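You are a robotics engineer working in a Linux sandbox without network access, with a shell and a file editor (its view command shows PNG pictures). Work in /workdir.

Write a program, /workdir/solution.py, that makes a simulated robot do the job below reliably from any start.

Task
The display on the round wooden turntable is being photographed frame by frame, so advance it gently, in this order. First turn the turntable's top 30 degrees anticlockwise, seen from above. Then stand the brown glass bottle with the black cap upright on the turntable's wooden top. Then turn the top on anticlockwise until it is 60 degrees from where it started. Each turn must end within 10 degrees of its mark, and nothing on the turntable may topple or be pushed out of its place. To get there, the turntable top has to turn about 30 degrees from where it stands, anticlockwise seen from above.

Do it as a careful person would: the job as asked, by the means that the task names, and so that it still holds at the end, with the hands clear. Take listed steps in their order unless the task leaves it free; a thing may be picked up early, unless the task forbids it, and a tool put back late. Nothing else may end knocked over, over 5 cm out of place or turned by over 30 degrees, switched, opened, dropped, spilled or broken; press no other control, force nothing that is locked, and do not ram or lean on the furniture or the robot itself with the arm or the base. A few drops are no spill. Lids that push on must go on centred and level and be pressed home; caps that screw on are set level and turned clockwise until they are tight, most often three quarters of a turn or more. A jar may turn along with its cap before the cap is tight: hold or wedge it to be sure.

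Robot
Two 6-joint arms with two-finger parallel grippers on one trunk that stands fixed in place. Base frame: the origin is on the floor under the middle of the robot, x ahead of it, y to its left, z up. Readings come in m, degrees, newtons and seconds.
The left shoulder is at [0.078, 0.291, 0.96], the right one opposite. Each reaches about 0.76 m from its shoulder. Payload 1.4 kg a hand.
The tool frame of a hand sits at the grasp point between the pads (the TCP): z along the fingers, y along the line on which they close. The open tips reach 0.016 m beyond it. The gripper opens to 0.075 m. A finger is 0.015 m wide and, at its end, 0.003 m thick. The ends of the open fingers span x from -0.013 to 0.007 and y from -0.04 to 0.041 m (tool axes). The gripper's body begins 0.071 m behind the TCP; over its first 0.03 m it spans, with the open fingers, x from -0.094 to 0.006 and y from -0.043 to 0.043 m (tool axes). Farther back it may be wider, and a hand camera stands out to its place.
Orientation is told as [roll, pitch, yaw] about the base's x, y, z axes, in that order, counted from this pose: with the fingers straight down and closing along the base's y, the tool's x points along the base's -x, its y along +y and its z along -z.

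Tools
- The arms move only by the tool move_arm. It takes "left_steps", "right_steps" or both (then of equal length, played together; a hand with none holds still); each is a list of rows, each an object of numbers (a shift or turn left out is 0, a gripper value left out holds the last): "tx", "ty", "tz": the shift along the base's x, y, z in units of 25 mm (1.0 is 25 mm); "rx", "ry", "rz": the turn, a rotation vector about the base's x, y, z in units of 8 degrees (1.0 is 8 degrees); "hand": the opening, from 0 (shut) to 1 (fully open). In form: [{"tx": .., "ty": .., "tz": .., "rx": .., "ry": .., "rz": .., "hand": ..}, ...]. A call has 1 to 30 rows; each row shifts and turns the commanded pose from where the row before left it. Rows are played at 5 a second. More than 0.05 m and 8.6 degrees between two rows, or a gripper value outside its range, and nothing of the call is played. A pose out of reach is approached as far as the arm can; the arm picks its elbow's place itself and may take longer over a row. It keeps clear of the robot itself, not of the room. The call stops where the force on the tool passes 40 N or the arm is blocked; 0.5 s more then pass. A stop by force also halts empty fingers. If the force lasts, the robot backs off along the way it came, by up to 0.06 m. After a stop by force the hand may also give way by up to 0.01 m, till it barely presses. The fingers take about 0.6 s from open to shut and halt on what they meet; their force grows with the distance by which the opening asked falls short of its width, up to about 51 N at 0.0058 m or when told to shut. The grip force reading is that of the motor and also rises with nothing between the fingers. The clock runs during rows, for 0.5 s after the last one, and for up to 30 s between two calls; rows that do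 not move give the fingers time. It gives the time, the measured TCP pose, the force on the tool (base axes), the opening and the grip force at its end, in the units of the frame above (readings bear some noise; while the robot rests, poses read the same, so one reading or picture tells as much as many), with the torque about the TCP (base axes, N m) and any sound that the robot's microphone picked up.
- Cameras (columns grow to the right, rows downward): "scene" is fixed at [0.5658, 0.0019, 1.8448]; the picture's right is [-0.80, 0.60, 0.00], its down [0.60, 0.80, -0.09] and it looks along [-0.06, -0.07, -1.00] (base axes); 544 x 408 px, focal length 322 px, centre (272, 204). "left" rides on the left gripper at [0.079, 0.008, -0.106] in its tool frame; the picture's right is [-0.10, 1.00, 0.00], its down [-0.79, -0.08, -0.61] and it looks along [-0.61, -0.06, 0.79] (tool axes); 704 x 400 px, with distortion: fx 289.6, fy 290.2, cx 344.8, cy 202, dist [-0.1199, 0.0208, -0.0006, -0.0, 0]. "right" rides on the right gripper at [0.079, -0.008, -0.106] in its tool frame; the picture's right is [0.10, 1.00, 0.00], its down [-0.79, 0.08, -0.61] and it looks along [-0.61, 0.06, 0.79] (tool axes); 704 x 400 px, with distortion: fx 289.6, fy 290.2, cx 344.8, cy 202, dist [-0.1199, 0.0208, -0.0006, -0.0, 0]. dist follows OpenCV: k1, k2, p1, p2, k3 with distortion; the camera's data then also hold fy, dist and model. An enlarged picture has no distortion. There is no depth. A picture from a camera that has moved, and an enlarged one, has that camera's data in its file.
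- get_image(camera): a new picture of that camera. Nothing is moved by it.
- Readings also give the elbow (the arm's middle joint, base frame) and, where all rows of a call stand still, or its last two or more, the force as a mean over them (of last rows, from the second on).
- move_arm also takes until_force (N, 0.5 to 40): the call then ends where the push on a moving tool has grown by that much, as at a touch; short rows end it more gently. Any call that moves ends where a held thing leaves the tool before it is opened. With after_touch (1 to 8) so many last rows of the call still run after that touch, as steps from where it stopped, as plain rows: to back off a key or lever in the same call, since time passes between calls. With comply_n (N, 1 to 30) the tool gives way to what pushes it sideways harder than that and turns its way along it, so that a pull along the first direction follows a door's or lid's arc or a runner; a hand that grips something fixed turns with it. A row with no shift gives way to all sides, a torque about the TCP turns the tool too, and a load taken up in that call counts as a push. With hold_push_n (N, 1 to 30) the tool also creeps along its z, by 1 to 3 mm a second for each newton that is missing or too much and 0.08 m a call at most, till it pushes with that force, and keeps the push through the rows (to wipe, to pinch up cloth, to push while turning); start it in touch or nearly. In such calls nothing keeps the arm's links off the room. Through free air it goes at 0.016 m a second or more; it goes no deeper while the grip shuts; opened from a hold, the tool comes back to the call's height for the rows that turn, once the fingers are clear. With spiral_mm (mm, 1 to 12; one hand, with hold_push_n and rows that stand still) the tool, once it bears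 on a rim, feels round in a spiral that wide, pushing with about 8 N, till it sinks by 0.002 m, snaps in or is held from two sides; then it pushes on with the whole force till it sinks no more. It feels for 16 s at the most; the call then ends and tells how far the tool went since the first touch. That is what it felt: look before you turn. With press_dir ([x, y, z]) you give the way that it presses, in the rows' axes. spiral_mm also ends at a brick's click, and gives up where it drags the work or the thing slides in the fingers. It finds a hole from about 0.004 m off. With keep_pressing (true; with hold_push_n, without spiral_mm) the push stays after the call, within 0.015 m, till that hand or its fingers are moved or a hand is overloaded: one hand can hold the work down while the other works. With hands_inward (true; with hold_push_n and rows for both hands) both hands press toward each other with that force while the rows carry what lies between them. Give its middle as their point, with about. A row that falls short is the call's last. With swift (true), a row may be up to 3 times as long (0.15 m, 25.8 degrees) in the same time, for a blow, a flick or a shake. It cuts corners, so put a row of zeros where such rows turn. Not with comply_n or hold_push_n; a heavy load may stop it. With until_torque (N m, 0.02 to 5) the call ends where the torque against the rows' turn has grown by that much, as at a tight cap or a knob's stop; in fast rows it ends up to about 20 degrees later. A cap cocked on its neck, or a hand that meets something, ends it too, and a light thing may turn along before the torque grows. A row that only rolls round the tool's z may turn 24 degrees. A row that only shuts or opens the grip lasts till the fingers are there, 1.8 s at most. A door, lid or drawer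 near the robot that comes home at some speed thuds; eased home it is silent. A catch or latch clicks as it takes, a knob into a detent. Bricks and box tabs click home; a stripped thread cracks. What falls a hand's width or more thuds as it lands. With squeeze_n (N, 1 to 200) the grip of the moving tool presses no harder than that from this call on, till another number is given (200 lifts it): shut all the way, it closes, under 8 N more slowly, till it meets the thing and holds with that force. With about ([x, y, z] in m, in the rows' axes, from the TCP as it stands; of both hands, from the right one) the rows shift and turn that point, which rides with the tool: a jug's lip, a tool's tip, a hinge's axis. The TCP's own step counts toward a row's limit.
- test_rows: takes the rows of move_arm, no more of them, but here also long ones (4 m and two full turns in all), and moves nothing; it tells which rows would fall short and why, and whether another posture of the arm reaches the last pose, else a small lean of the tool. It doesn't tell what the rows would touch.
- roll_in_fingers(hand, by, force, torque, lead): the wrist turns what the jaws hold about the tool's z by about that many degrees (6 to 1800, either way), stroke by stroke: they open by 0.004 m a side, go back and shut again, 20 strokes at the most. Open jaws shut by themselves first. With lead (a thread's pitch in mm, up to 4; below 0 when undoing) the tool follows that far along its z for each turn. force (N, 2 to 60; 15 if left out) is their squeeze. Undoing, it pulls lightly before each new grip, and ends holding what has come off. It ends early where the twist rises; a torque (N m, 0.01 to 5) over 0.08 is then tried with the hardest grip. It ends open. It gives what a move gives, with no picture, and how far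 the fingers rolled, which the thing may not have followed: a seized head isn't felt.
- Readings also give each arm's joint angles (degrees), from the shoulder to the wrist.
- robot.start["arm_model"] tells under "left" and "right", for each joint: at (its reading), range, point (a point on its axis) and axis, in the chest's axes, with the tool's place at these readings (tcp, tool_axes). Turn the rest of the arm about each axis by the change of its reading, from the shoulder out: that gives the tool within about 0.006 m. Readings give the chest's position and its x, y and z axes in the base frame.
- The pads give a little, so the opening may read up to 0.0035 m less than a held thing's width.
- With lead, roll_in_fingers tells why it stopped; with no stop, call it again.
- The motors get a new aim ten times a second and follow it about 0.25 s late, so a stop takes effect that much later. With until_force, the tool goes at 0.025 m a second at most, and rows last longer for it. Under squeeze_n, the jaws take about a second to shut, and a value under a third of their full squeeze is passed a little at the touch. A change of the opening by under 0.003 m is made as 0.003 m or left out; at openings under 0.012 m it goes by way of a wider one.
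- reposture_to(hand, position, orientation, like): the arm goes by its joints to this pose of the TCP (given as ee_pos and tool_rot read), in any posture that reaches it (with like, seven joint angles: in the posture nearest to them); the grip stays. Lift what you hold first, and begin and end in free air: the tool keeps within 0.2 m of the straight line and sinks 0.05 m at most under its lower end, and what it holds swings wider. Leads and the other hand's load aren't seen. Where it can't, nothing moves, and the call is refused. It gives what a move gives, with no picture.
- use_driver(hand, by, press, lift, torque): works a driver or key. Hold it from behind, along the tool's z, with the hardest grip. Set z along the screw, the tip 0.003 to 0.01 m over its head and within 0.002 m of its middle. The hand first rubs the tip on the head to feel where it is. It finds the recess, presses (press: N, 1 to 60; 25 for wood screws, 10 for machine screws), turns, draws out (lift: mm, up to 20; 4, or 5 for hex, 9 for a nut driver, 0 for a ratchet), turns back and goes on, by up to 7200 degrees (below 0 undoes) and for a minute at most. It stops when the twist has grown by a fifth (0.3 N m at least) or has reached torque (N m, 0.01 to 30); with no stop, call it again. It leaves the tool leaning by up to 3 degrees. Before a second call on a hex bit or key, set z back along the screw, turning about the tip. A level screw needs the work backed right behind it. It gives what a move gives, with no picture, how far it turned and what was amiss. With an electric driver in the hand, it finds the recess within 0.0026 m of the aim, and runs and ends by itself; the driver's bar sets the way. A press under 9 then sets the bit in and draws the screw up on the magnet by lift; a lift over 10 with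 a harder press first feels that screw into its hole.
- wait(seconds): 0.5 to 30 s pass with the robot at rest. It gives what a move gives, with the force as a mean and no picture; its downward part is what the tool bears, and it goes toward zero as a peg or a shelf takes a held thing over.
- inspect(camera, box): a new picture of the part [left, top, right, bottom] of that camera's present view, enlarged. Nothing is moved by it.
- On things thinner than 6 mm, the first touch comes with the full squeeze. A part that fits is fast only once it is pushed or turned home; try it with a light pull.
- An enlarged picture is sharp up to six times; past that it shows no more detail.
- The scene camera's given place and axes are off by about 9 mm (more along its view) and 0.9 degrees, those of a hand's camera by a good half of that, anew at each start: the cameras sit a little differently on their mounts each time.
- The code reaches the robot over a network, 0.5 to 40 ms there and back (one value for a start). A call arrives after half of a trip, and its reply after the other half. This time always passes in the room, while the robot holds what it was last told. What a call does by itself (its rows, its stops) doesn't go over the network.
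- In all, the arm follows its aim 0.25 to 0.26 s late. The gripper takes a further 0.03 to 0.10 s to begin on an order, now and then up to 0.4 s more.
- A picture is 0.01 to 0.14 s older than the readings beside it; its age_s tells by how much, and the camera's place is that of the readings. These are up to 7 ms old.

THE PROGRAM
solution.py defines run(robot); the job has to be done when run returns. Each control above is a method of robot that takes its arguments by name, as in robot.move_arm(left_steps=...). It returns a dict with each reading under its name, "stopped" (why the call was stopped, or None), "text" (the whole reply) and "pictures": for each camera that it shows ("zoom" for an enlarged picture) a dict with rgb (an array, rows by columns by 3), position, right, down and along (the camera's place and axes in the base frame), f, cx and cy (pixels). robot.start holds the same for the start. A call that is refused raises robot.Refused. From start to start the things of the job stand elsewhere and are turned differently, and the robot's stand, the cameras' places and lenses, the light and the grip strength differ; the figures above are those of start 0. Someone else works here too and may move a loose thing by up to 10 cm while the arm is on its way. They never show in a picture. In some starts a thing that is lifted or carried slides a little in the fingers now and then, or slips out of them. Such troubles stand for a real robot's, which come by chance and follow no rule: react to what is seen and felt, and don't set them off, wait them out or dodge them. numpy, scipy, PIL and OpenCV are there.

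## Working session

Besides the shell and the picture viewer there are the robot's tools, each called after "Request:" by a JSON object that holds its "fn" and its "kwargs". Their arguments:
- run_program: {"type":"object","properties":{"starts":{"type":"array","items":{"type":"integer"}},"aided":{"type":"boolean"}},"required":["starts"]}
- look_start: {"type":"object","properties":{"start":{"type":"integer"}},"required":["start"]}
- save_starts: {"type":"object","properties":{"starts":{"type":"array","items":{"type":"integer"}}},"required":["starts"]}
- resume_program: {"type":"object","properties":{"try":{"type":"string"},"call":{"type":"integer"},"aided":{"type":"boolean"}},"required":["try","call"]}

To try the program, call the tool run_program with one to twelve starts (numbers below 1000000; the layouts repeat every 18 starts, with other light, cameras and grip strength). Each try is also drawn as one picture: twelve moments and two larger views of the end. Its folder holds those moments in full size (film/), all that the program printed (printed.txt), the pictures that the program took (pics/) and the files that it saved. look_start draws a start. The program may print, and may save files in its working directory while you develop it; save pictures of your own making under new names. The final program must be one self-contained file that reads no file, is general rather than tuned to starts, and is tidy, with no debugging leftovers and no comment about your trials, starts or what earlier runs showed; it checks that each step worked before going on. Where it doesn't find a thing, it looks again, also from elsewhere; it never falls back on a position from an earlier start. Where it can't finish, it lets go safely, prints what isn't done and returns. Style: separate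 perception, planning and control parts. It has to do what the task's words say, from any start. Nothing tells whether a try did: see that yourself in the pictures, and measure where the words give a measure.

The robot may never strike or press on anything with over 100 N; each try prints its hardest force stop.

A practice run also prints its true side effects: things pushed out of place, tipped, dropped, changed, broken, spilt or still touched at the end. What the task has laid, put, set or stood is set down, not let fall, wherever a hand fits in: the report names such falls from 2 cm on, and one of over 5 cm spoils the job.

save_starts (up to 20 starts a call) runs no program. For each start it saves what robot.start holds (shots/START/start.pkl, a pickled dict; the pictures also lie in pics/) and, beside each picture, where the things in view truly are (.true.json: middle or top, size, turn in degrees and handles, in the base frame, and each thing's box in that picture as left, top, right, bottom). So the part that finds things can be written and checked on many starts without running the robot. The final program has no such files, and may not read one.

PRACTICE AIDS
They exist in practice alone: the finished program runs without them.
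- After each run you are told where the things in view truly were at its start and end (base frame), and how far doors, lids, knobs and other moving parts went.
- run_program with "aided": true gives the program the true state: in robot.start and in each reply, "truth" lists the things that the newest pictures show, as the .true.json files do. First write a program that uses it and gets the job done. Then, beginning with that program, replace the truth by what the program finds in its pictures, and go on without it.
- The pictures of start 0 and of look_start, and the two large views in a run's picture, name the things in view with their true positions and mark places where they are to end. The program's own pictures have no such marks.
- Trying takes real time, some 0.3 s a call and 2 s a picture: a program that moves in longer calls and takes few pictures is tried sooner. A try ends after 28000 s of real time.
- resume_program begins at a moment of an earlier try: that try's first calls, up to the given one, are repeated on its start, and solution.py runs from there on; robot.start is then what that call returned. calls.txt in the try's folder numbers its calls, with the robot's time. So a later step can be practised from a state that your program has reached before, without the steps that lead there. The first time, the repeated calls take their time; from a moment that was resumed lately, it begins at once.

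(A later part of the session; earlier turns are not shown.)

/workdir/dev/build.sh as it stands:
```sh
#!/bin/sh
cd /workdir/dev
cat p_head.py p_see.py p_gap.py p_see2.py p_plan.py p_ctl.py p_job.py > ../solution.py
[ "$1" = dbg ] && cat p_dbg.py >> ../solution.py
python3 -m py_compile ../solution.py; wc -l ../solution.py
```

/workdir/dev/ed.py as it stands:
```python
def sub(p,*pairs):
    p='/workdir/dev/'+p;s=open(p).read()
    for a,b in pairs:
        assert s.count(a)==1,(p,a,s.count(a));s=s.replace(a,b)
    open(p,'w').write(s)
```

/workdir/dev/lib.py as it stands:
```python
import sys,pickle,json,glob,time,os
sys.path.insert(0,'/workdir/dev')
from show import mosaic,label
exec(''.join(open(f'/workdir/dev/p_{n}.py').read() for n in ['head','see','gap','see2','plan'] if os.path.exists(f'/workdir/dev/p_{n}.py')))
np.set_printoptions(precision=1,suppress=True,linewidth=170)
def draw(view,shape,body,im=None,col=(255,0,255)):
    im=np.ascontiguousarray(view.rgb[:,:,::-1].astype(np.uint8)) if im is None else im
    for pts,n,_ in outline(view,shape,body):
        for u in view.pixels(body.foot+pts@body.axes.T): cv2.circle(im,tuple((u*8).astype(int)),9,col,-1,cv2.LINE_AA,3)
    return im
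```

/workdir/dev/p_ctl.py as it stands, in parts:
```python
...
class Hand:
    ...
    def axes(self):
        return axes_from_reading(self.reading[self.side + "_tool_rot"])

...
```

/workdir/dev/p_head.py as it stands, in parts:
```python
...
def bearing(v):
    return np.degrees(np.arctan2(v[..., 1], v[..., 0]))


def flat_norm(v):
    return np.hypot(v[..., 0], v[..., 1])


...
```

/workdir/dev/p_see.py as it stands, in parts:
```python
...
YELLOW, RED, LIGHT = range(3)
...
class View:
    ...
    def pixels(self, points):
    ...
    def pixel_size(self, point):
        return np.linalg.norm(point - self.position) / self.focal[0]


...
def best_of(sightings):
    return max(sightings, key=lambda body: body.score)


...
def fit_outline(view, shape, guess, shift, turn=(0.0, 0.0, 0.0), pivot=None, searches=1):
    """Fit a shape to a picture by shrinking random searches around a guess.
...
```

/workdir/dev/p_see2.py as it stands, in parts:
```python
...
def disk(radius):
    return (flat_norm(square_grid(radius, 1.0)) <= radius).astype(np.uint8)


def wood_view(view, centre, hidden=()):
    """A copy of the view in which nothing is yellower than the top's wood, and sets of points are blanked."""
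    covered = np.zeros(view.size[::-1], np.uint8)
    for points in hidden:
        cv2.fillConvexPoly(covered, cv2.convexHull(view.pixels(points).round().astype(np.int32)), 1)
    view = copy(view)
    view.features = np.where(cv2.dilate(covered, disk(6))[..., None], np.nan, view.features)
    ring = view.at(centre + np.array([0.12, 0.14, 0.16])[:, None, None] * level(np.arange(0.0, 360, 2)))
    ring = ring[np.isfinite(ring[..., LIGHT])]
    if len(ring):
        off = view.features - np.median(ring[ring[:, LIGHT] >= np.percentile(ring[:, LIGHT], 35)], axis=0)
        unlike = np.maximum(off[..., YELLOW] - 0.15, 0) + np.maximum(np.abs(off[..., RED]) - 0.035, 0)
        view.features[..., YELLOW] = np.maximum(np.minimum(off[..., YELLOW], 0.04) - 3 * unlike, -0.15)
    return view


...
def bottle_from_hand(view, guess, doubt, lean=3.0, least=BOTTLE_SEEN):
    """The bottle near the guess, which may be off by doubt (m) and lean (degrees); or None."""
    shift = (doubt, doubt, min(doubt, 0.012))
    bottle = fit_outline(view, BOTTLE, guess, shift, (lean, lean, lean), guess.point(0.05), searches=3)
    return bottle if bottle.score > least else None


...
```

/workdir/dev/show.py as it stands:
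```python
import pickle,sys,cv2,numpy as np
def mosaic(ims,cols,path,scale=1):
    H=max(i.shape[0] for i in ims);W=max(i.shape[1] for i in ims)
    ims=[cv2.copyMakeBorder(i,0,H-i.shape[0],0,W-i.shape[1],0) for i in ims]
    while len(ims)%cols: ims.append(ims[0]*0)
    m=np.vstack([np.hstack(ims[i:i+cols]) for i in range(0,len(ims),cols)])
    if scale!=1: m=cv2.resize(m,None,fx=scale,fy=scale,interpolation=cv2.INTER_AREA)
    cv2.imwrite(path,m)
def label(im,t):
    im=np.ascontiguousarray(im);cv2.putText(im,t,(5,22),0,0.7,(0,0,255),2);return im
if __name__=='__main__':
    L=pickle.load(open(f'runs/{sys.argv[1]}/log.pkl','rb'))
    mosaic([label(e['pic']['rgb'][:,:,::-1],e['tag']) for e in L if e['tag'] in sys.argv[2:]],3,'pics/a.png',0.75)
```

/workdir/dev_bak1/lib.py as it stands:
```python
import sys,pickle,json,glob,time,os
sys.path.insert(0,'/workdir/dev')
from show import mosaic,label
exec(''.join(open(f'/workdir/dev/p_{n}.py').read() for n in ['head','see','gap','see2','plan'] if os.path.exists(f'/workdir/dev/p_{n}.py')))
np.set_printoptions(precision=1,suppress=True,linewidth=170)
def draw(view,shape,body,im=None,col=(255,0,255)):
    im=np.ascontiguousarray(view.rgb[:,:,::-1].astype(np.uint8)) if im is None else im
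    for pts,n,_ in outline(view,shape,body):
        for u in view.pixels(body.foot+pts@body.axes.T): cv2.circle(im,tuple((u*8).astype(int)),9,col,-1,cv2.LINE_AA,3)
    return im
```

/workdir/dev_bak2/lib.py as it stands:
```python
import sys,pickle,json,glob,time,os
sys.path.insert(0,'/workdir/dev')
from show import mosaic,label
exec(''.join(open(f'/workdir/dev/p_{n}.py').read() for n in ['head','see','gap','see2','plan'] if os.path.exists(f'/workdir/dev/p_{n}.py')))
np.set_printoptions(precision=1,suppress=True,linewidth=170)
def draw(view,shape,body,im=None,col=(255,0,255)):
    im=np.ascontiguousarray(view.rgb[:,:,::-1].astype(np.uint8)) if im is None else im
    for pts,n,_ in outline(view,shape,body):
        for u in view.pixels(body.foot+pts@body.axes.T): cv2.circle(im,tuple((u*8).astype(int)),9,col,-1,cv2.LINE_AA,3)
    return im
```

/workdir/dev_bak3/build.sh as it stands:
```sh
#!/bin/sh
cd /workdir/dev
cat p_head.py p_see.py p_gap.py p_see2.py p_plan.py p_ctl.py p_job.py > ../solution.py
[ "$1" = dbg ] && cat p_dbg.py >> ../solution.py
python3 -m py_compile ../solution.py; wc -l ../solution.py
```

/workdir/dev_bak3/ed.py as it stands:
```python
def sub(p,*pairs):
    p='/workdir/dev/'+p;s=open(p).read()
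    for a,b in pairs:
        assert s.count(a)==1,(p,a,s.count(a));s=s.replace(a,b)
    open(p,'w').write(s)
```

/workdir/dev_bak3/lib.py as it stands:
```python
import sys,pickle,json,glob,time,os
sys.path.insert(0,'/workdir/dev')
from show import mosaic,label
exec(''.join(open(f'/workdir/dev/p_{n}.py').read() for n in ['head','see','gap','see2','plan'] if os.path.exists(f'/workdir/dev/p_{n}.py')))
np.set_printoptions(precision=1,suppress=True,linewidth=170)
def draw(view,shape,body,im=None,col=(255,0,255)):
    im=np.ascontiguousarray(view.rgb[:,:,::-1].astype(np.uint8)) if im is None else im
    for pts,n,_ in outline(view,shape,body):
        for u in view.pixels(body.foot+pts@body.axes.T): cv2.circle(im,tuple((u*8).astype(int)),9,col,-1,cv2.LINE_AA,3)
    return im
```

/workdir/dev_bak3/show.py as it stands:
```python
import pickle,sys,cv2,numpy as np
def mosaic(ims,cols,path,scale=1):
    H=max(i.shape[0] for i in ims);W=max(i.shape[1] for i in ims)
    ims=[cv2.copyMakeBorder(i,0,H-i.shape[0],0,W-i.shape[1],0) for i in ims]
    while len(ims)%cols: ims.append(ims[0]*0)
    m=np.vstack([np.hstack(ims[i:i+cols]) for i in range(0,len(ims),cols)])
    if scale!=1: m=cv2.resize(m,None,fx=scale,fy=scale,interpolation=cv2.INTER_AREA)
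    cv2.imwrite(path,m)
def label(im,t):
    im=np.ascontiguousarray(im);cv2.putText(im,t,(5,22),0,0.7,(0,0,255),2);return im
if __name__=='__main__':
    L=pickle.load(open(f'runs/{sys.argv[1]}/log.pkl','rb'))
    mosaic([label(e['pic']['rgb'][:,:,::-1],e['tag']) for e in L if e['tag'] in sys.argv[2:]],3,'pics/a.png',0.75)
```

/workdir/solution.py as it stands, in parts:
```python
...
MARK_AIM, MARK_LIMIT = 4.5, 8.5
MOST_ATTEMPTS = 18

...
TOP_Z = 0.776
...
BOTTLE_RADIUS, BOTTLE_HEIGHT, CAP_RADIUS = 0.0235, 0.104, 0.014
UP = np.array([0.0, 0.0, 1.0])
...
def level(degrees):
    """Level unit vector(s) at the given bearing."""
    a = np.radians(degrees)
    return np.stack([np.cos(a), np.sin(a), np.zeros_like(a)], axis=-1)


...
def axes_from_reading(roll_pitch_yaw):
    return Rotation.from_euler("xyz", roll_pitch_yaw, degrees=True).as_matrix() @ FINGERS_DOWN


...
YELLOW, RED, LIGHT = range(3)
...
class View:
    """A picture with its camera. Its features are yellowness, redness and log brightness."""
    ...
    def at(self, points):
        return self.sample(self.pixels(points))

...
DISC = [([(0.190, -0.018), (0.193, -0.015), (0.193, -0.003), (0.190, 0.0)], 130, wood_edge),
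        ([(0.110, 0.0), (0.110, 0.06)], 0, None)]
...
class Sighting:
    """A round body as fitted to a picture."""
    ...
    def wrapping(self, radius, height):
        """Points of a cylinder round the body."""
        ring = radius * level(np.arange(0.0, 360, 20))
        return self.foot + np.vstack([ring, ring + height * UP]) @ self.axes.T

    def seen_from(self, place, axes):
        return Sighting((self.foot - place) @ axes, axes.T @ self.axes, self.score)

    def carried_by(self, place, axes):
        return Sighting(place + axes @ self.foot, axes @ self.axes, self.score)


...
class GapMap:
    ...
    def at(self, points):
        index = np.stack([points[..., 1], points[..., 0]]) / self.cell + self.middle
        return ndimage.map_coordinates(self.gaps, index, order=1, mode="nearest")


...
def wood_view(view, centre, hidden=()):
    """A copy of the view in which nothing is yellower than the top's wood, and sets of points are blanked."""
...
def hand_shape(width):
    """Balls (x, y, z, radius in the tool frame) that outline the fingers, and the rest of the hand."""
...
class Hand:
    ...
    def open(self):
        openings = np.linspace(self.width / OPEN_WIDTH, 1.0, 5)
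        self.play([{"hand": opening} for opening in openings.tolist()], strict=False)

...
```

```bash
cd /workdir; ls runs/036_start122/pics | grep -E "(left|right).png" | tr '\n' ' '; echo; cat runs/036_start122/pics/$(ls runs/036_start122/pics | grep right.json | sed -n 2p) | tr -d ' \n' | cut -c1-500; python3 - <<'E'
import sys; sys.path.insert(0,'dev')
from lib import *
fs=sorted(glob.glob('runs/036_start122/pics/*_right.png')+glob.glob('runs/036_start122/pics/*_left.png'))[2:]
mosaic([label(cv2.imread(f),f.split('/')[-1]) for f in fs[:12]],3,'pics/a.png',0.6)
E
```

```text
000_left.png 000_right.png 010_right.png 033_right.png 035_right.png 040_right.png 044_right.png 049_right.png 052_right.png 073_right.png 075_right.png 080_right.png 084_right.png 089_right.png 091_right.png 112_right.png 117_right.png 121_right.png 126_right.png 130_right.png 133_right.png 152_right.png 157_right.png 161_right.png 166_right.png 170_right.png 172_right.png 190_right.png 193_right.png 199_right.png 204_right.png 209_right.png 211_right.png 228_right.png 231_right.png 235_right.png 242_right.png 246_right.png 248_right.png 266_right.png 268_right.png 274_right.png 279_right.png 283_right.png 285_right.png 287_right.png 291_right.png 293_right.png 306_left.png 
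{"position":[0.3179,-0.293,0.9443],"right":[-0.4436,0.8944,-0.0568],"down":[0.2374,0.1784,0.9549],"along":[0.8641,0.4101,-0.2915],"f":289.6,"cx":344.8,"cy":202.0,"fy":290.2,"dist":[-0.1199,0.0208,-0.0006,-0.0,0],"model":"radial","age_s":0.036}
```

View /workdir/pics/a.png

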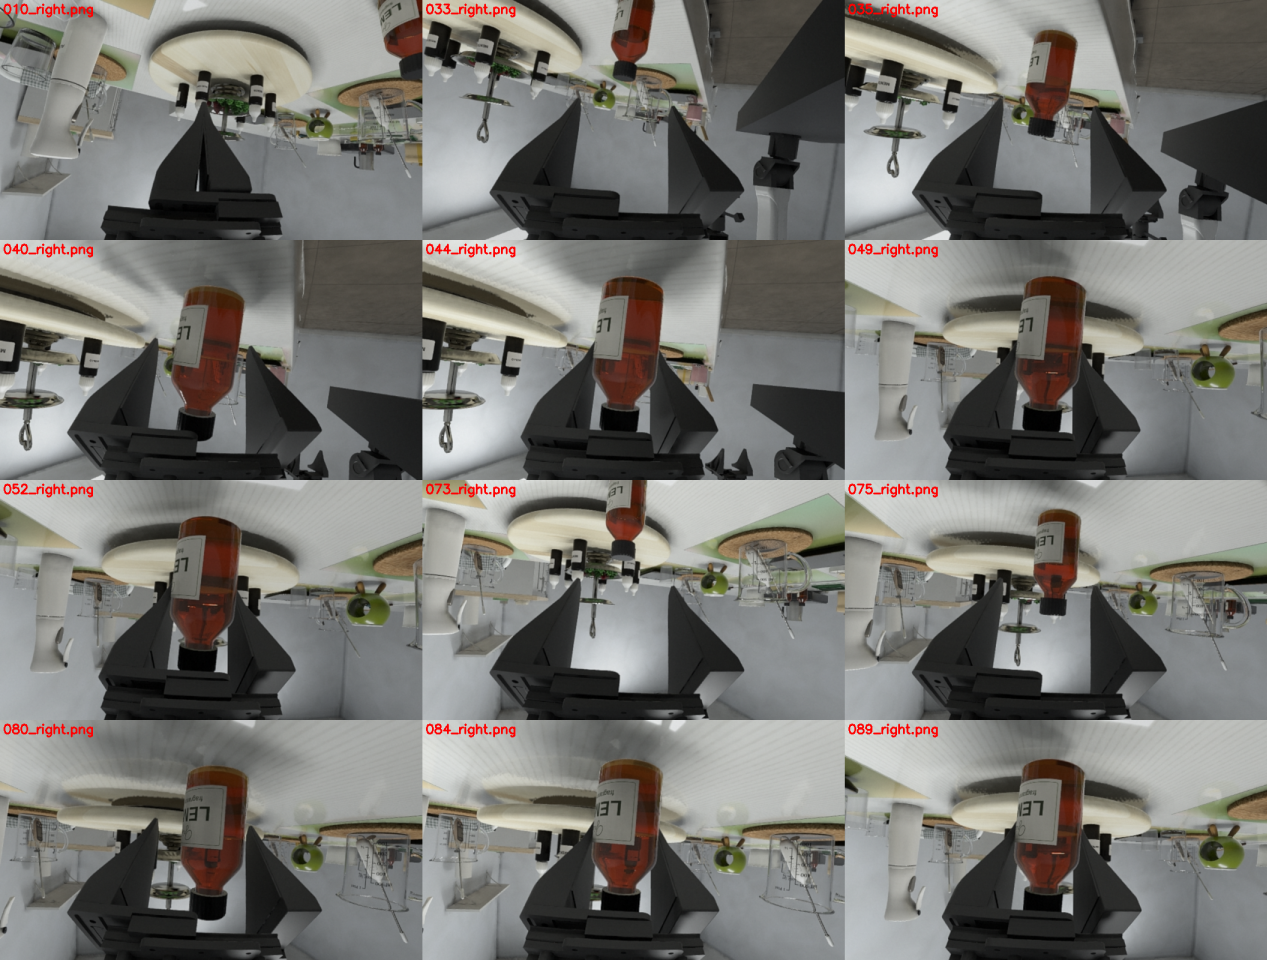

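```bash
cd /workdir; dev/build.sh dbg; sed -i 's/^MOST_ATTEMPTS = 18/MOST_ATTEMPTS = 3/' solution.py; cat dev/t28.py; cat dev/t26.py
```

```text
1351 ../solution.py
from lib import *
from multiprocessing import Pool
if not os.path.exists('/workdir/dev/views.pkl'):
    V=[];seen=set()
    for p in sorted(glob.glob('runs/01[7-9]*/log.pkl')+glob.glob('runs/02*/log.pkl'))[::-1]:
        for i,e in enumerate(pickle.load(open(p,'rb'))):
            s=e['state']
            if e['where'][1]=='look' and e['where'][2] in('drag','bring_over_spot') and 'top' in s:
                c=np.array(s['top']['centre']);c[2]=TOP_Z;side=min(('left','right'),key=lambda k:np.linalg.norm(np.array(s[k+'_ee_pos'])-c))
                tcp=np.array(s[side+'_ee_pos']);key=(p.split('_')[1],*np.round(tcp/.04).astype(int))
                held=e['where'][2]!='drag'
                if (-s[side+'_tool_rot'][1]>39 and not held) or key in seen or (held and len(e['fits'])<2): continue
                seen.add(key);b=np.array(s['bottle']['centre'])-.05*UP
                V.append(dict(name=f'{p[5:-8]}:{i}',pic=e['pic'],c=c,tcp=tcp,axes=axes_from_reading(s[side+'_tool_rot']),b=b-c,held=Sighting(e['fits'][0]['foot'],e['fits'][0]['axes']).wrapping(BOTTLE_RADIUS,BOTTLE_HEIGHT) if held else None,w=s[side+'_gripper_width']))
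    pickle.dump(V,open('/workdir/dev/views.pkl','wb'))
V=pickle.load(open('/workdir/dev/views.pkl','rb'))
def raw(view,tcp,g,hidden,searches=4,shift=(0.018,0.018,0.010)):
    return fit_outline(wood_view(view,g,hidden),DISC,Sighting(g),shift,(4.0,4.0,0.0),tcp,searches=searches)
def rel(d,tcp):
    s=Rotation.align_vectors([UP],[d.axes[:,2]])[0].apply(d.foot-tcp);return np.array([flat_norm(s),np.radians(bearing(s))*flat_norm(s),s[2]])
exec(open('/workdir/dev/t28m.py').read())
def work(v):
    view=View(v['pic']);F=v['tcp']+hand_shape(v['w'])[0][:,:3]@v['axes'].T;R=np.random.default_rng(len(v['name'])+int(v['tcp'][0]*1e4));o=[]
    def hid(g):
        if v['held'] is not None: return [F,v['held']]
        B=bottle_from_hand(view,Sighting(g+v['b']),.02,least=.35)
        return [F]+([B.wrapping(BOTTLE_RADIUS,BOTTLE_HEIGHT)] if B else [])
    ref=rel(raw(view,v["tcp"],v["c"],hid(v['c']),4,(.008,.008,.008)),v['tcp'])
    for k in range(3):
        g=v['c']+(0.03 if v['held'] is None else .018)*level(R.uniform(0,360));H=hid(g)
        o.append([rel(m(view,v['tcp'],g,H),v['tcp'])-ref for m in M])
    return o
if __name__=='__main__':
    t=time.time();E=np.array(Pool(2).map(work,V))*1000;print(len(V),time.time()-t)
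    for j in range(len(M)):
      for h in (0,1):
        e=np.linalg.norm(E[:,:,j],axis=-1)*np.array([(v['held'] is not None)==h for v in V])[:,None];print(j,'median %.1f'%np.median(e[e>0]),'>8:',(e>8).sum(),'>15:',(e>15).sum(),[(V[i]['name'],e[i].round().tolist()) for i in np.argsort(-e.max(1))[:4]])
from lib import *
for run in sys.argv[1:]:
  L=pickle.load(open(f'runs/{run}/log.pkl','rb'));print(run)
  for i,e in enumerate(L):
    if e['where'][1] in('drag','locate_disc') or e['where'][2] in ('drag',):
        for f in e['fits']:
            if f['disc'] and 'top' in e['state']:
                c=np.array(e['state']['top']['centre']);c[2]=TOP_Z;s=e['state'];side=min(('left','right'),key=lambda k:np.linalg.norm(np.array(s[k+'_ee_pos'])-c))
                tcp=np.array(s[side+'_ee_pos']);lev=Rotation.align_vectors([UP],[f['axes'][:,2]])[0];seen=lev.apply(f['foot']-tcp);g=f['guess'][0]
                out=tcp+spin(seen,0.5*wrap(bearing(g-tcp)-bearing(seen)));h=bearing(c-tcp)
                print(' ',i,s['call'],side[0],'tilt %.0f'%-s[side+'_tool_rot'][1],'guess',1000*spin(g-c,-h),'raw',1000*spin(f['foot']-c,-h),'out',1000*spin(out-c,-h),'lev',spin(lev.as_rotvec(degrees=True),-h),'%.2f'%f['score'])
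```

Request:
{"fn": "run_program", "kwargs": {"starts": [122], "aided": true}}

```text
start 122: the program ran to its end; ended at 132 s after 92 calls; force stops 0; side effects: none; picture: runs/037_start122/film.png
truly, at the start (base frame, m): turntable top middle [0.662, -0.069, 0.767], turned to 155.0 degrees (shut 0.0, open 360.0); lemon fragrance bottle middle [0.333, -0.044, 0.79], turned 60.0 degrees; fragrance bottle cap middle [0.333, -0.044, 0.836], turned 60.0 degrees; probe cover middle [0.409, 0.349, 0.942], turned 170.0 degrees; candle wick middle [0.423, 0.26, 0.805], turned 112.0 degrees; number two thermometer middle [0.428, 0.287, 0.852], turned 170.0 degrees; glass measuring jug middle [0.418, 0.264, 0.811], turned -14.0 degrees; dropper cap middle [0.564, -0.059, 0.855], turned -67.0 degrees; number four scale tare button middle [0.34, -0.373, 0.761], slid to -0.0 (shut 0.0, open 0.001); number two cork trivet middle [0.446, 0.271, 0.745], turned -80.0 degrees; dye bottle middle [0.564, -0.059, 0.82], turned -67.0 degrees; dropper cap middle [0.625, -0.15, 0.855], turned -39.0 degrees; number four scale middle [0.408, -0.405, 0.75], turned -90.0 degrees; dye bottle middle [0.625, -0.15, 0.82], turned -39.0 degrees; wax leaf middle [0.621, -0.088, 0.815], turned 145.0 degrees; number four scale power button middle [0.34, -0.438, 0.761], slid to -0.0 (shut 0.0, open 0.001)
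truly, at the end (base frame, m): turntable top middle [0.662, -0.069, 0.767], turned to 185.5 degrees (shut 0.0, open 360.0); lemon fragrance bottle middle [0.406, -0.072, 0.79], turned 24.0 degrees; probe cover middle [0.409, 0.349, 0.942], turned 170.0 degrees; number two scale tare button middle [0.329, 0.484, 0.761], slid to -0.0 (shut 0.0, open 0.001); number two scale power button middle [0.328, 0.419, 0.761], slid to -0.0 (shut 0.0, open 0.001); number four scale power button middle [0.34, -0.438, 0.761], slid to -0.0 (shut 0.0, open 0.001); number four scale tare button middle [0.34, -0.373, 0.761], slid to -0.0 (shut 0.0, open 0.001); checked cloth middle [0.169, -0.565, 0.682], its own corners [[0.252, -0.698, 0.587], [0.244, -0.422, 0.589], [0.149, -0.444, 0.552], [0.164, -0.696, 0.557]], 24% lying open; number four thermometer middle [0.446, -0.613, 0.851], turned -38.0 degrees; number two scale middle [0.397, 0.45, 0.75], turned -91.0 degrees; glass measuring jug middle [0.411, -0.611, 0.811], turned 54.0 degrees; candle wick middle [0.416, -0.602, 0.798], turned 123.0 degrees; tealight middle [0.4, 0.63, 0.751], turned -180.0 degrees; number four scale middle [0.408, -0.405, 0.75], turned -90.0 degrees; laminated work mat middle [0.425, -0.493, 0.74], turned -91.0 degrees; number four cork trivet middle [0.428, -0.585, 0.745], turned 20.0 degrees
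truly, parts that move: turntable top turns from 0 (shut) to 360 (open) degrees: 155 at the start, 155 to 185.5 on the way, 185.5 at the end; number four scale tare button slides from 0 (shut) to 1 (open) mm: -0 at the start, -0 to -0 on the way, -0 at the end; number four scale power button slides from 0 (shut) to 1 (open) mm: -0 at the start, -0 to -0 on the way, -0 at the end; number two scale tare button slides from 0 (shut) to 1 (open) mm: -0 at the start, -0 to -0 on the way, -0 at the end; number two scale power button slides from 0 (shut) to 1 (open) mm: -0 at the start, -0 to -0 on the way, -0 at the end; spray trigger turns from 0 (shut) to 22 (open) degrees: -0 at the start, -0 to -0 on the way, -0 at the end
  c5 surv 0.0 155.0 [-327,21,-36] [-329,25,23]0 e105 f4
   right 210.0 30.0 22.0 35.0 0.8
  c8 rece [17,12]
  c14 bear True [1,0,-3]
  c22 surv 30.5 185.5 [-327,21,-36] [-329,25,23]0 e88 f9
   right 38.0 42.5 12.8 177 8.5
  c37 rece [13,-14]
This step is begun anew: the hand's camera doesn't find the top
  c48 bear True [-5,-4,-41]
  c55 surv 30.5 185.5 [-252,-3,-36] [-254,0,23]0 e105 f6
   right 38.0 15.5 10.8 177 7.0
  c74 rece [-2,-1]
This step is begun anew: the hand's camera doesn't find the top
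  c85 bear True [-5,-3,-42]
  c92 surv 30.5 185.5 [-253,-6,-36] [-256,-3,23]0 e106 f6
Not done: standing the bottle on the top; turning the top to 60 degrees (too many attempts came to nothing).
```

```bash
cd /workdir; cp final_v1.py solution.py; cat > dev/t32.py <<'E'
from lib import *
L=pickle.load(open('runs/037_start122/log.pkl','rb'));ims=[]
for i,e in enumerate(L):
    F=[f for f in e['fits'] if f['disc']]
    if F and e['where'][1]=='look':
        s=e['state'];v=View(e['pic']);tcp=np.array(s['right_ee_pos']);ax=axes_from_reading(s['right_tool_rot'])
        f=max(F,key=lambda f:f['score']);c=np.array(s['top']['centre']);c[2]=TOP_Z
        print(i,[round(f['score'],2) for f in F],1000*(f['foot']-c),1000*(F[0]['guess'][0]-c),Rotation.align_vectors([UP],[f['axes'][:,2]])[0].as_rotvec(degrees=True))
        if len(ims)<6 and i>8:
            if not e['fits'][0]['disc']: b=Sighting(e['fits'][0]['foot'],e['fits'][0]['axes']);hold=b.seen_from(tcp,ax)
            b=hold.carried_by(tcp,ax)
            w=wood_view(v,F[0]['guess'][0],[tcp+hand_shape(.043)[0][:,:3]@ax.T,b.wrapping(BOTTLE_RADIUS,BOTTLE_HEIGHT)])
            y=np.nan_to_num((w.features[...,YELLOW]+.15)/.19*255).astype(np.uint8)
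            d=Sighting(f['foot'],f['axes'])
            ims+=[draw(v,DISC,d)[30:230,100:604],draw(v,DISC,d,np.dstack([y]*3).copy())[30:230,100:604]]
            ring=w.at(F[0]['guess'][0]+np.array([0.12,0.14,0.16])[:,None,None]*level(np.arange(0.0,360,2)));raw=v.at(F[0]['guess'][0]+np.array([0.12,0.14,0.16])[:,None,None]*level(np.arange(0.0,360,2)))[np.isfinite(ring[...,2])]
            print('   ring',len(raw),100*np.percentile(raw,[10,50,90],axis=0).T.ravel())
mosaic(ims,2,'pics/a.png',1.2)
E
python3 dev/t32.py
```

```text
3 [0.92, 0.92, 0.92, 0.92, 0.91, 0.92] [-10.3 -15.4 -40.4] [-1.9 -1.8  0. ] [-0.7 -6.9  0. ]
13 [0.2, 0.19, 0.2, 0.2, 0.18, 0.2] [ -9.  -24.6 -30.1] [ 10.8 -15.2   0. ] [ 0.7 -5.8  0. ]
   ring 188 [  1.3   2.1  11.6  -0.7  -0.3   1.4 342.2 498.8 511.4]
14 [0.2, 0.19, 0.19, 0.16, 0.18, 0.19] [ -2.6 -29.4 -34.8] [ 10.8 -15.2   0. ] [ 1.7 -5.5  0. ]
   ring 201 [  1.3   3.9  13.1  -0.9  -0.3   1.7 328.3 491.8 522.9]
23 [0.21, 0.22, 0.2, 0.15, 0.2, 0.2] [ -2.7 -25.9 -33.4] [  8.6 -16.3   0. ] [ 1.2 -5.2  0. ]
   ring 173 [  1.3   2.   11.   -0.7  -0.3   1.2 325.  486.4 512.5]
24 [0.3, 0.31, 0.3, 0.31, 0.3, 0.31] [ -3.5 -28.  -33.8] [  8.6 -16.3   0. ] [ 1.6 -5.2  0. ]
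```

View /workdir/pics/a.png

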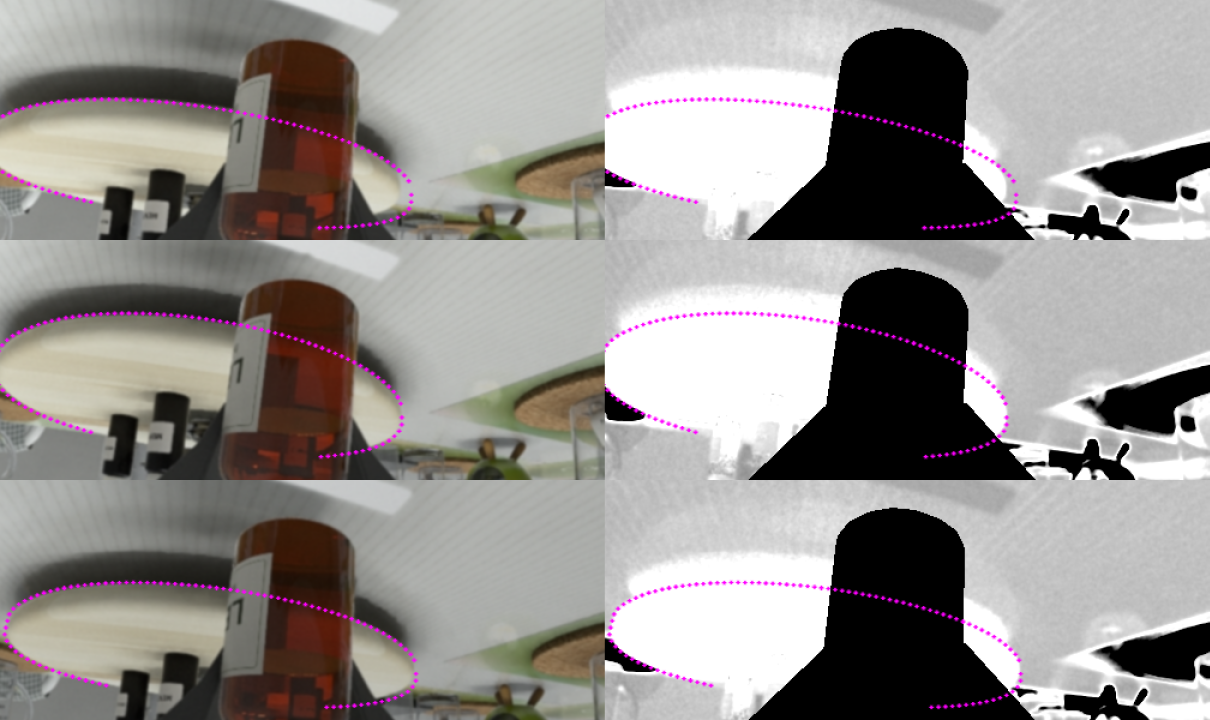

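```bash
cd /workdir; cat > dev/t33.py <<'E'
from lib import *
from multiprocessing import Pool
V=pickle.load(open('/workdir/dev/views.pkl','rb'))
V=[v for v in V if v['held'] is not None][::2]+[v for v in V if v['held'] is None][::3]
for i,e in enumerate(pickle.load(open('runs/037_start122/log.pkl','rb'))):
    if i in (13,14,23,24):
        s=e['state'];tcp=np.array(s['right_ee_pos']);ax=axes_from_reading(s['right_tool_rot']);c=np.array(s['top']['centre']);c[2]=TOP_Z
        if not e['fits'][0]['disc']: hold=Sighting(e['fits'][0]['foot'],e['fits'][0]['axes']).seen_from(tcp,ax)
        V.append(dict(name=f'122:{i}',pic=e['pic'],c=c,tcp=tcp,axes=ax,held=hold.carried_by(tcp,ax).wrapping(BOTTLE_RADIUS,BOTTLE_HEIGHT),w=.043))
def wv(view,disc,hidden,upper):
    covered=np.zeros(view.size[::-1],np.uint8)
    for points in hidden: cv2.fillConvexPoly(covered,cv2.convexHull(view.pixels(points).round().astype(np.int32)),1)
    view=copy(view);view.features=np.where(cv2.dilate(covered,disk(6))[...,None],np.nan,view.features)
    ring=view.at(disc.foot+np.array([0.12,0.14,0.16])[:,None,None]*level(np.arange(0.0,360,2))@disc.axes.T);ring=ring[np.isfinite(ring[...,LIGHT])]
    if len(ring):
        ring=ring[ring[:,LIGHT]>=np.percentile(ring[:,LIGHT],35)]
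        ring=ring[ring[:,YELLOW]>=np.percentile(ring[:,YELLOW],upper)]
        off=view.features-np.median(ring,axis=0)
        unlike=np.maximum(off[...,YELLOW]-0.15,0)+np.maximum(np.abs(off[...,RED])-0.035,0)
        view.features[...,YELLOW]=np.maximum(np.minimum(off[...,YELLOW],0.04)-3*unlike,-0.15)
    return view
def fit(w,g,tcp): return fit_outline(w,DISC,g,(0.012,0.012,0.008),(4.,4.,0.),tcp)
def multi(view,tcp,c,H,upper):
    w=wv(view,Sighting(c),H,upper);return best_of(fit(w,Sighting(g),tcp) for g in [c,*(c+0.022*level(np.arange(0.,360,72)))])
def own(view,tcp,c,H):
    # every start is refitted with the wood's colour taken from its own first fit
    w=wv(view,Sighting(c),H,0);o=[]
    for g in c+0.022*level(np.arange(0.,360,90)):
        d=fit(w,Sighting(g),tcp);o.append(fit(wv(view,d,H,0),d,tcp))
    return best_of(o)
def rel(d,tcp):
    s=Rotation.align_vectors([UP],[d.axes[:,2]])[0].apply(d.foot-tcp);return np.array([flat_norm(s),np.radians(bearing(s))*flat_norm(s),s[2]])
def work(v):
    view=View(v['pic']);tcp=v['tcp'];F=tcp+hand_shape(v['w'])[0][:,:3]@v['axes'].T;R=np.random.default_rng(int(tcp[0]*1e4));o=[]
    if v['held'] is not None: H=[F,v['held']]
    else:
        B=bottle_from_hand(view,Sighting(v['c']+v['b']),.02,least=.35);H=[F]+([B.wrapping(BOTTLE_RADIUS,BOTTLE_HEIGHT)] if B else [])
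    d=multi(view,tcp,v['c'],H,50);d=fit_outline(wv(view,d,H,0),DISC,d,(.005,)*3,(2.,2.,0.),tcp,searches=3);ref=rel(d,tcp)
    lev=Rotation.align_vectors([UP],[d.axes[:,2]])[0]
    for pitch in (-6.5,0,6.5):
        T=(Rotation.from_rotvec(np.radians(pitch)*v['axes'][:,1])*lev).as_matrix()
        w=copy(view);w.position=tcp+T@(view.position-tcp);w.axes=T@view.axes;HH=[tcp+(h-tcp)@T.T for h in H]
        c=v['c']+.015*level(R.uniform(0,360))
        A=multi(w,tcp,c,HH,0);D=multi(w,tcp,c,HH,50)
        res=[A,fit(wv(w,A,HH,0),A,tcp),D,fit(wv(w,D,HH,0),D,tcp),own(w,tcp,c,HH)]
        o.append([(1000*np.linalg.norm(rel(r,tcp)-ref),r.score) for r in res])
    return o
if __name__=='__main__':
    t=time.time();E=np.array(Pool(2).map(work,V));print(len(V),time.time()-t);np.save('/tmp/e33.npy',E)
    for j,n in enumerate(['now','now+2nd','upper','upper+2nd','own']):
        print(n,*[f"| {p}: lost {(E[:,k,j,1]<.35).sum()} >8 {((E[:,k,j,1]>=.35)&(E[:,k,j,0]>8)).sum()} >15 {((E[:,k,j,1]>=.35)&(E[:,k,j,0]>15)).sum()} med {np.median(E[:,k,j,0]):.1f}" for k,p in enumerate((-6.5,0,6.5))])
E
timeout 570 python3 dev/t33.py
```

```text
41 161.25348496437073
now | -6.5: lost 0 >8 0 >15 0 med 0.9 | 0: lost 0 >8 1 >15 0 med 0.6 | 6.5: lost 4 >8 1 >15 0 med 1.0
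now+2nd | -6.5: lost 1 >8 1 >15 0 med 0.8 | 0: lost 1 >8 1 >15 0 med 0.9 | 6.5: lost 0 >8 2 >15 2 med 0.6
upper | -6.5: lost 0 >8 0 >15 0 med 0.9 | 0: lost 0 >8 1 >15 0 med 0.7 | 6.5: lost 0 >8 1 >15 1 med 0.9
upper+2nd | -6.5: lost 1 >8 0 >15 0 med 0.8 | 0: lost 1 >8 1 >15 0 med 0.7 | 6.5: lost 1 >8 1 >15 1 med 0.7
own | -6.5: lost 1 >8 1 >15 1 med 0.9 | 0: lost 1 >8 1 >15 1 med 0.9 | 6.5: lost 0 >8 2 >15 2 med 0.6
```

```bash
cd /workdir; cat > dev/t34.py <<'E'
src=open('/workdir/dev/t33.py').read().split("if __name__")[0];exec(src)
E=np.load('/tmp/e33.npy')
for i in np.flatnonzero(E[:,:,2,0].max(1)>6): print(V[i]['name'],V[i]['held'] is not None,E[i,:,:,0].round().tolist(),E[i,:,2,1]*100)
print('122',[(100*E[i,:,2,1]).round().tolist() for i in range(-4,0)],'least',np.sort(E[:,:,2,1].min(1))[:6]*100)
def scene(p):
    e=[e for e in pickle.load(open(p,'rb')) if e['where'][2]=='fit_disc' and e['fits'][0]['score']>.5][-1];v=View(e['pic']);g=Sighting(e['fits'][0]['guess'][0]+[.008,-.008,0])
    a,b=(fit_outline(wv(v,g,[],u),DISC,g,(.015,)*3,searches=2) for u in (0,50))
    return 1000*np.linalg.norm(v.pixels(a.foot)-v.pixels(b.foot))*v.pixel_size(a.foot),100*a.score,100*b.score
P=[p for p in sorted(glob.glob('runs/0[23]*/log.pkl')) if any(e['where'][2]=='fit_disc' for e in pickle.load(open(p,'rb')))]
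R=np.array(Pool(2).map(scene,P));print(len(R),'shift mm',np.percentile(R[:,0],[50,90,100]),'old',np.percentile(R[:,1],[0,10,50]),'new',np.percentile(R[:,2],[0,10,50]))
E
timeout 570 python3 dev/t34.py
```

```text
026_start109:14 True [[5.0, 11.0, 6.0, 6.0, 20.0], [11.0, 11.0, 11.0, 12.0, 16.0], [15.0, 15.0, 16.0, 17.0, 17.0]] [56.1 55.1 56. ]
028_start7:4 False [[0.0, 0.0, 7.0, 0.0, 0.0], [1.0, 1.0, 1.0, 1.0, 0.0], [1.0, 1.0, 0.0, 1.0, 1.0]] [72.4 72.5 72.6]
122 [[52.0, 53.0, 40.0], [59.0, 59.0, 51.0], [55.0, 55.0, 36.0], [57.0, 56.0, 52.0]] least [35.7 36.9 39.8 43.7 47.7 50.5]
49 shift mm [0.  0.1 0.4] old [84.6 85.5 98.2] new [85.2 85.7 98.5]
```

```bash
cd /workdir/dev; python3 - <<'E'
from ed import sub
sub('p_see2.py',("""        off = view.features - np.median(ring[ring[:, LIGHT] >= np.percentile(ring[:, LIGHT], 35)], axis=0)
""","""        pale = ring[ring[:, LIGHT] >= np.percentile(ring[:, LIGHT], 35)]
        off = view.features - np.median(pale[pale[:, YELLOW] >= np.median(pale[:, YELLOW])], axis=0)
"""))
E
cd ..; dev/build.sh dbg; ls runs/036_start123/pics | grep png | sed 's/.png//' | tr '\n' ' '; awk '{printf "%s ", substr($4,1,1)}' runs/036_start123/calls.txt
```

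```text
1352 ../solution.py
000_left 000_right 000_scene 005_scene 006_zoom 007_zoom 008_zoom 012_right 013_zoom 030_scene 031_zoom 032_zoom 036_right 037_zoom 051_scene 052_zoom 053_zoom 057_zoom 058_right 063_right 070_right 076_right 081_right 084_right 088_right 090_right 099_scene 100_zoom 101_zoom 105_left 106_zoom 120_scene 121_zoom 122_zoom m m g i i i t m g i m m m m m m m m m m m g i i t m g i m m m m m m m m m g i i t m i g m m m m g m m m m m g m m m m g m m m g m m g m m g m g m m m m m m g i i t m g i m m m m m m m m m m g i i 
```

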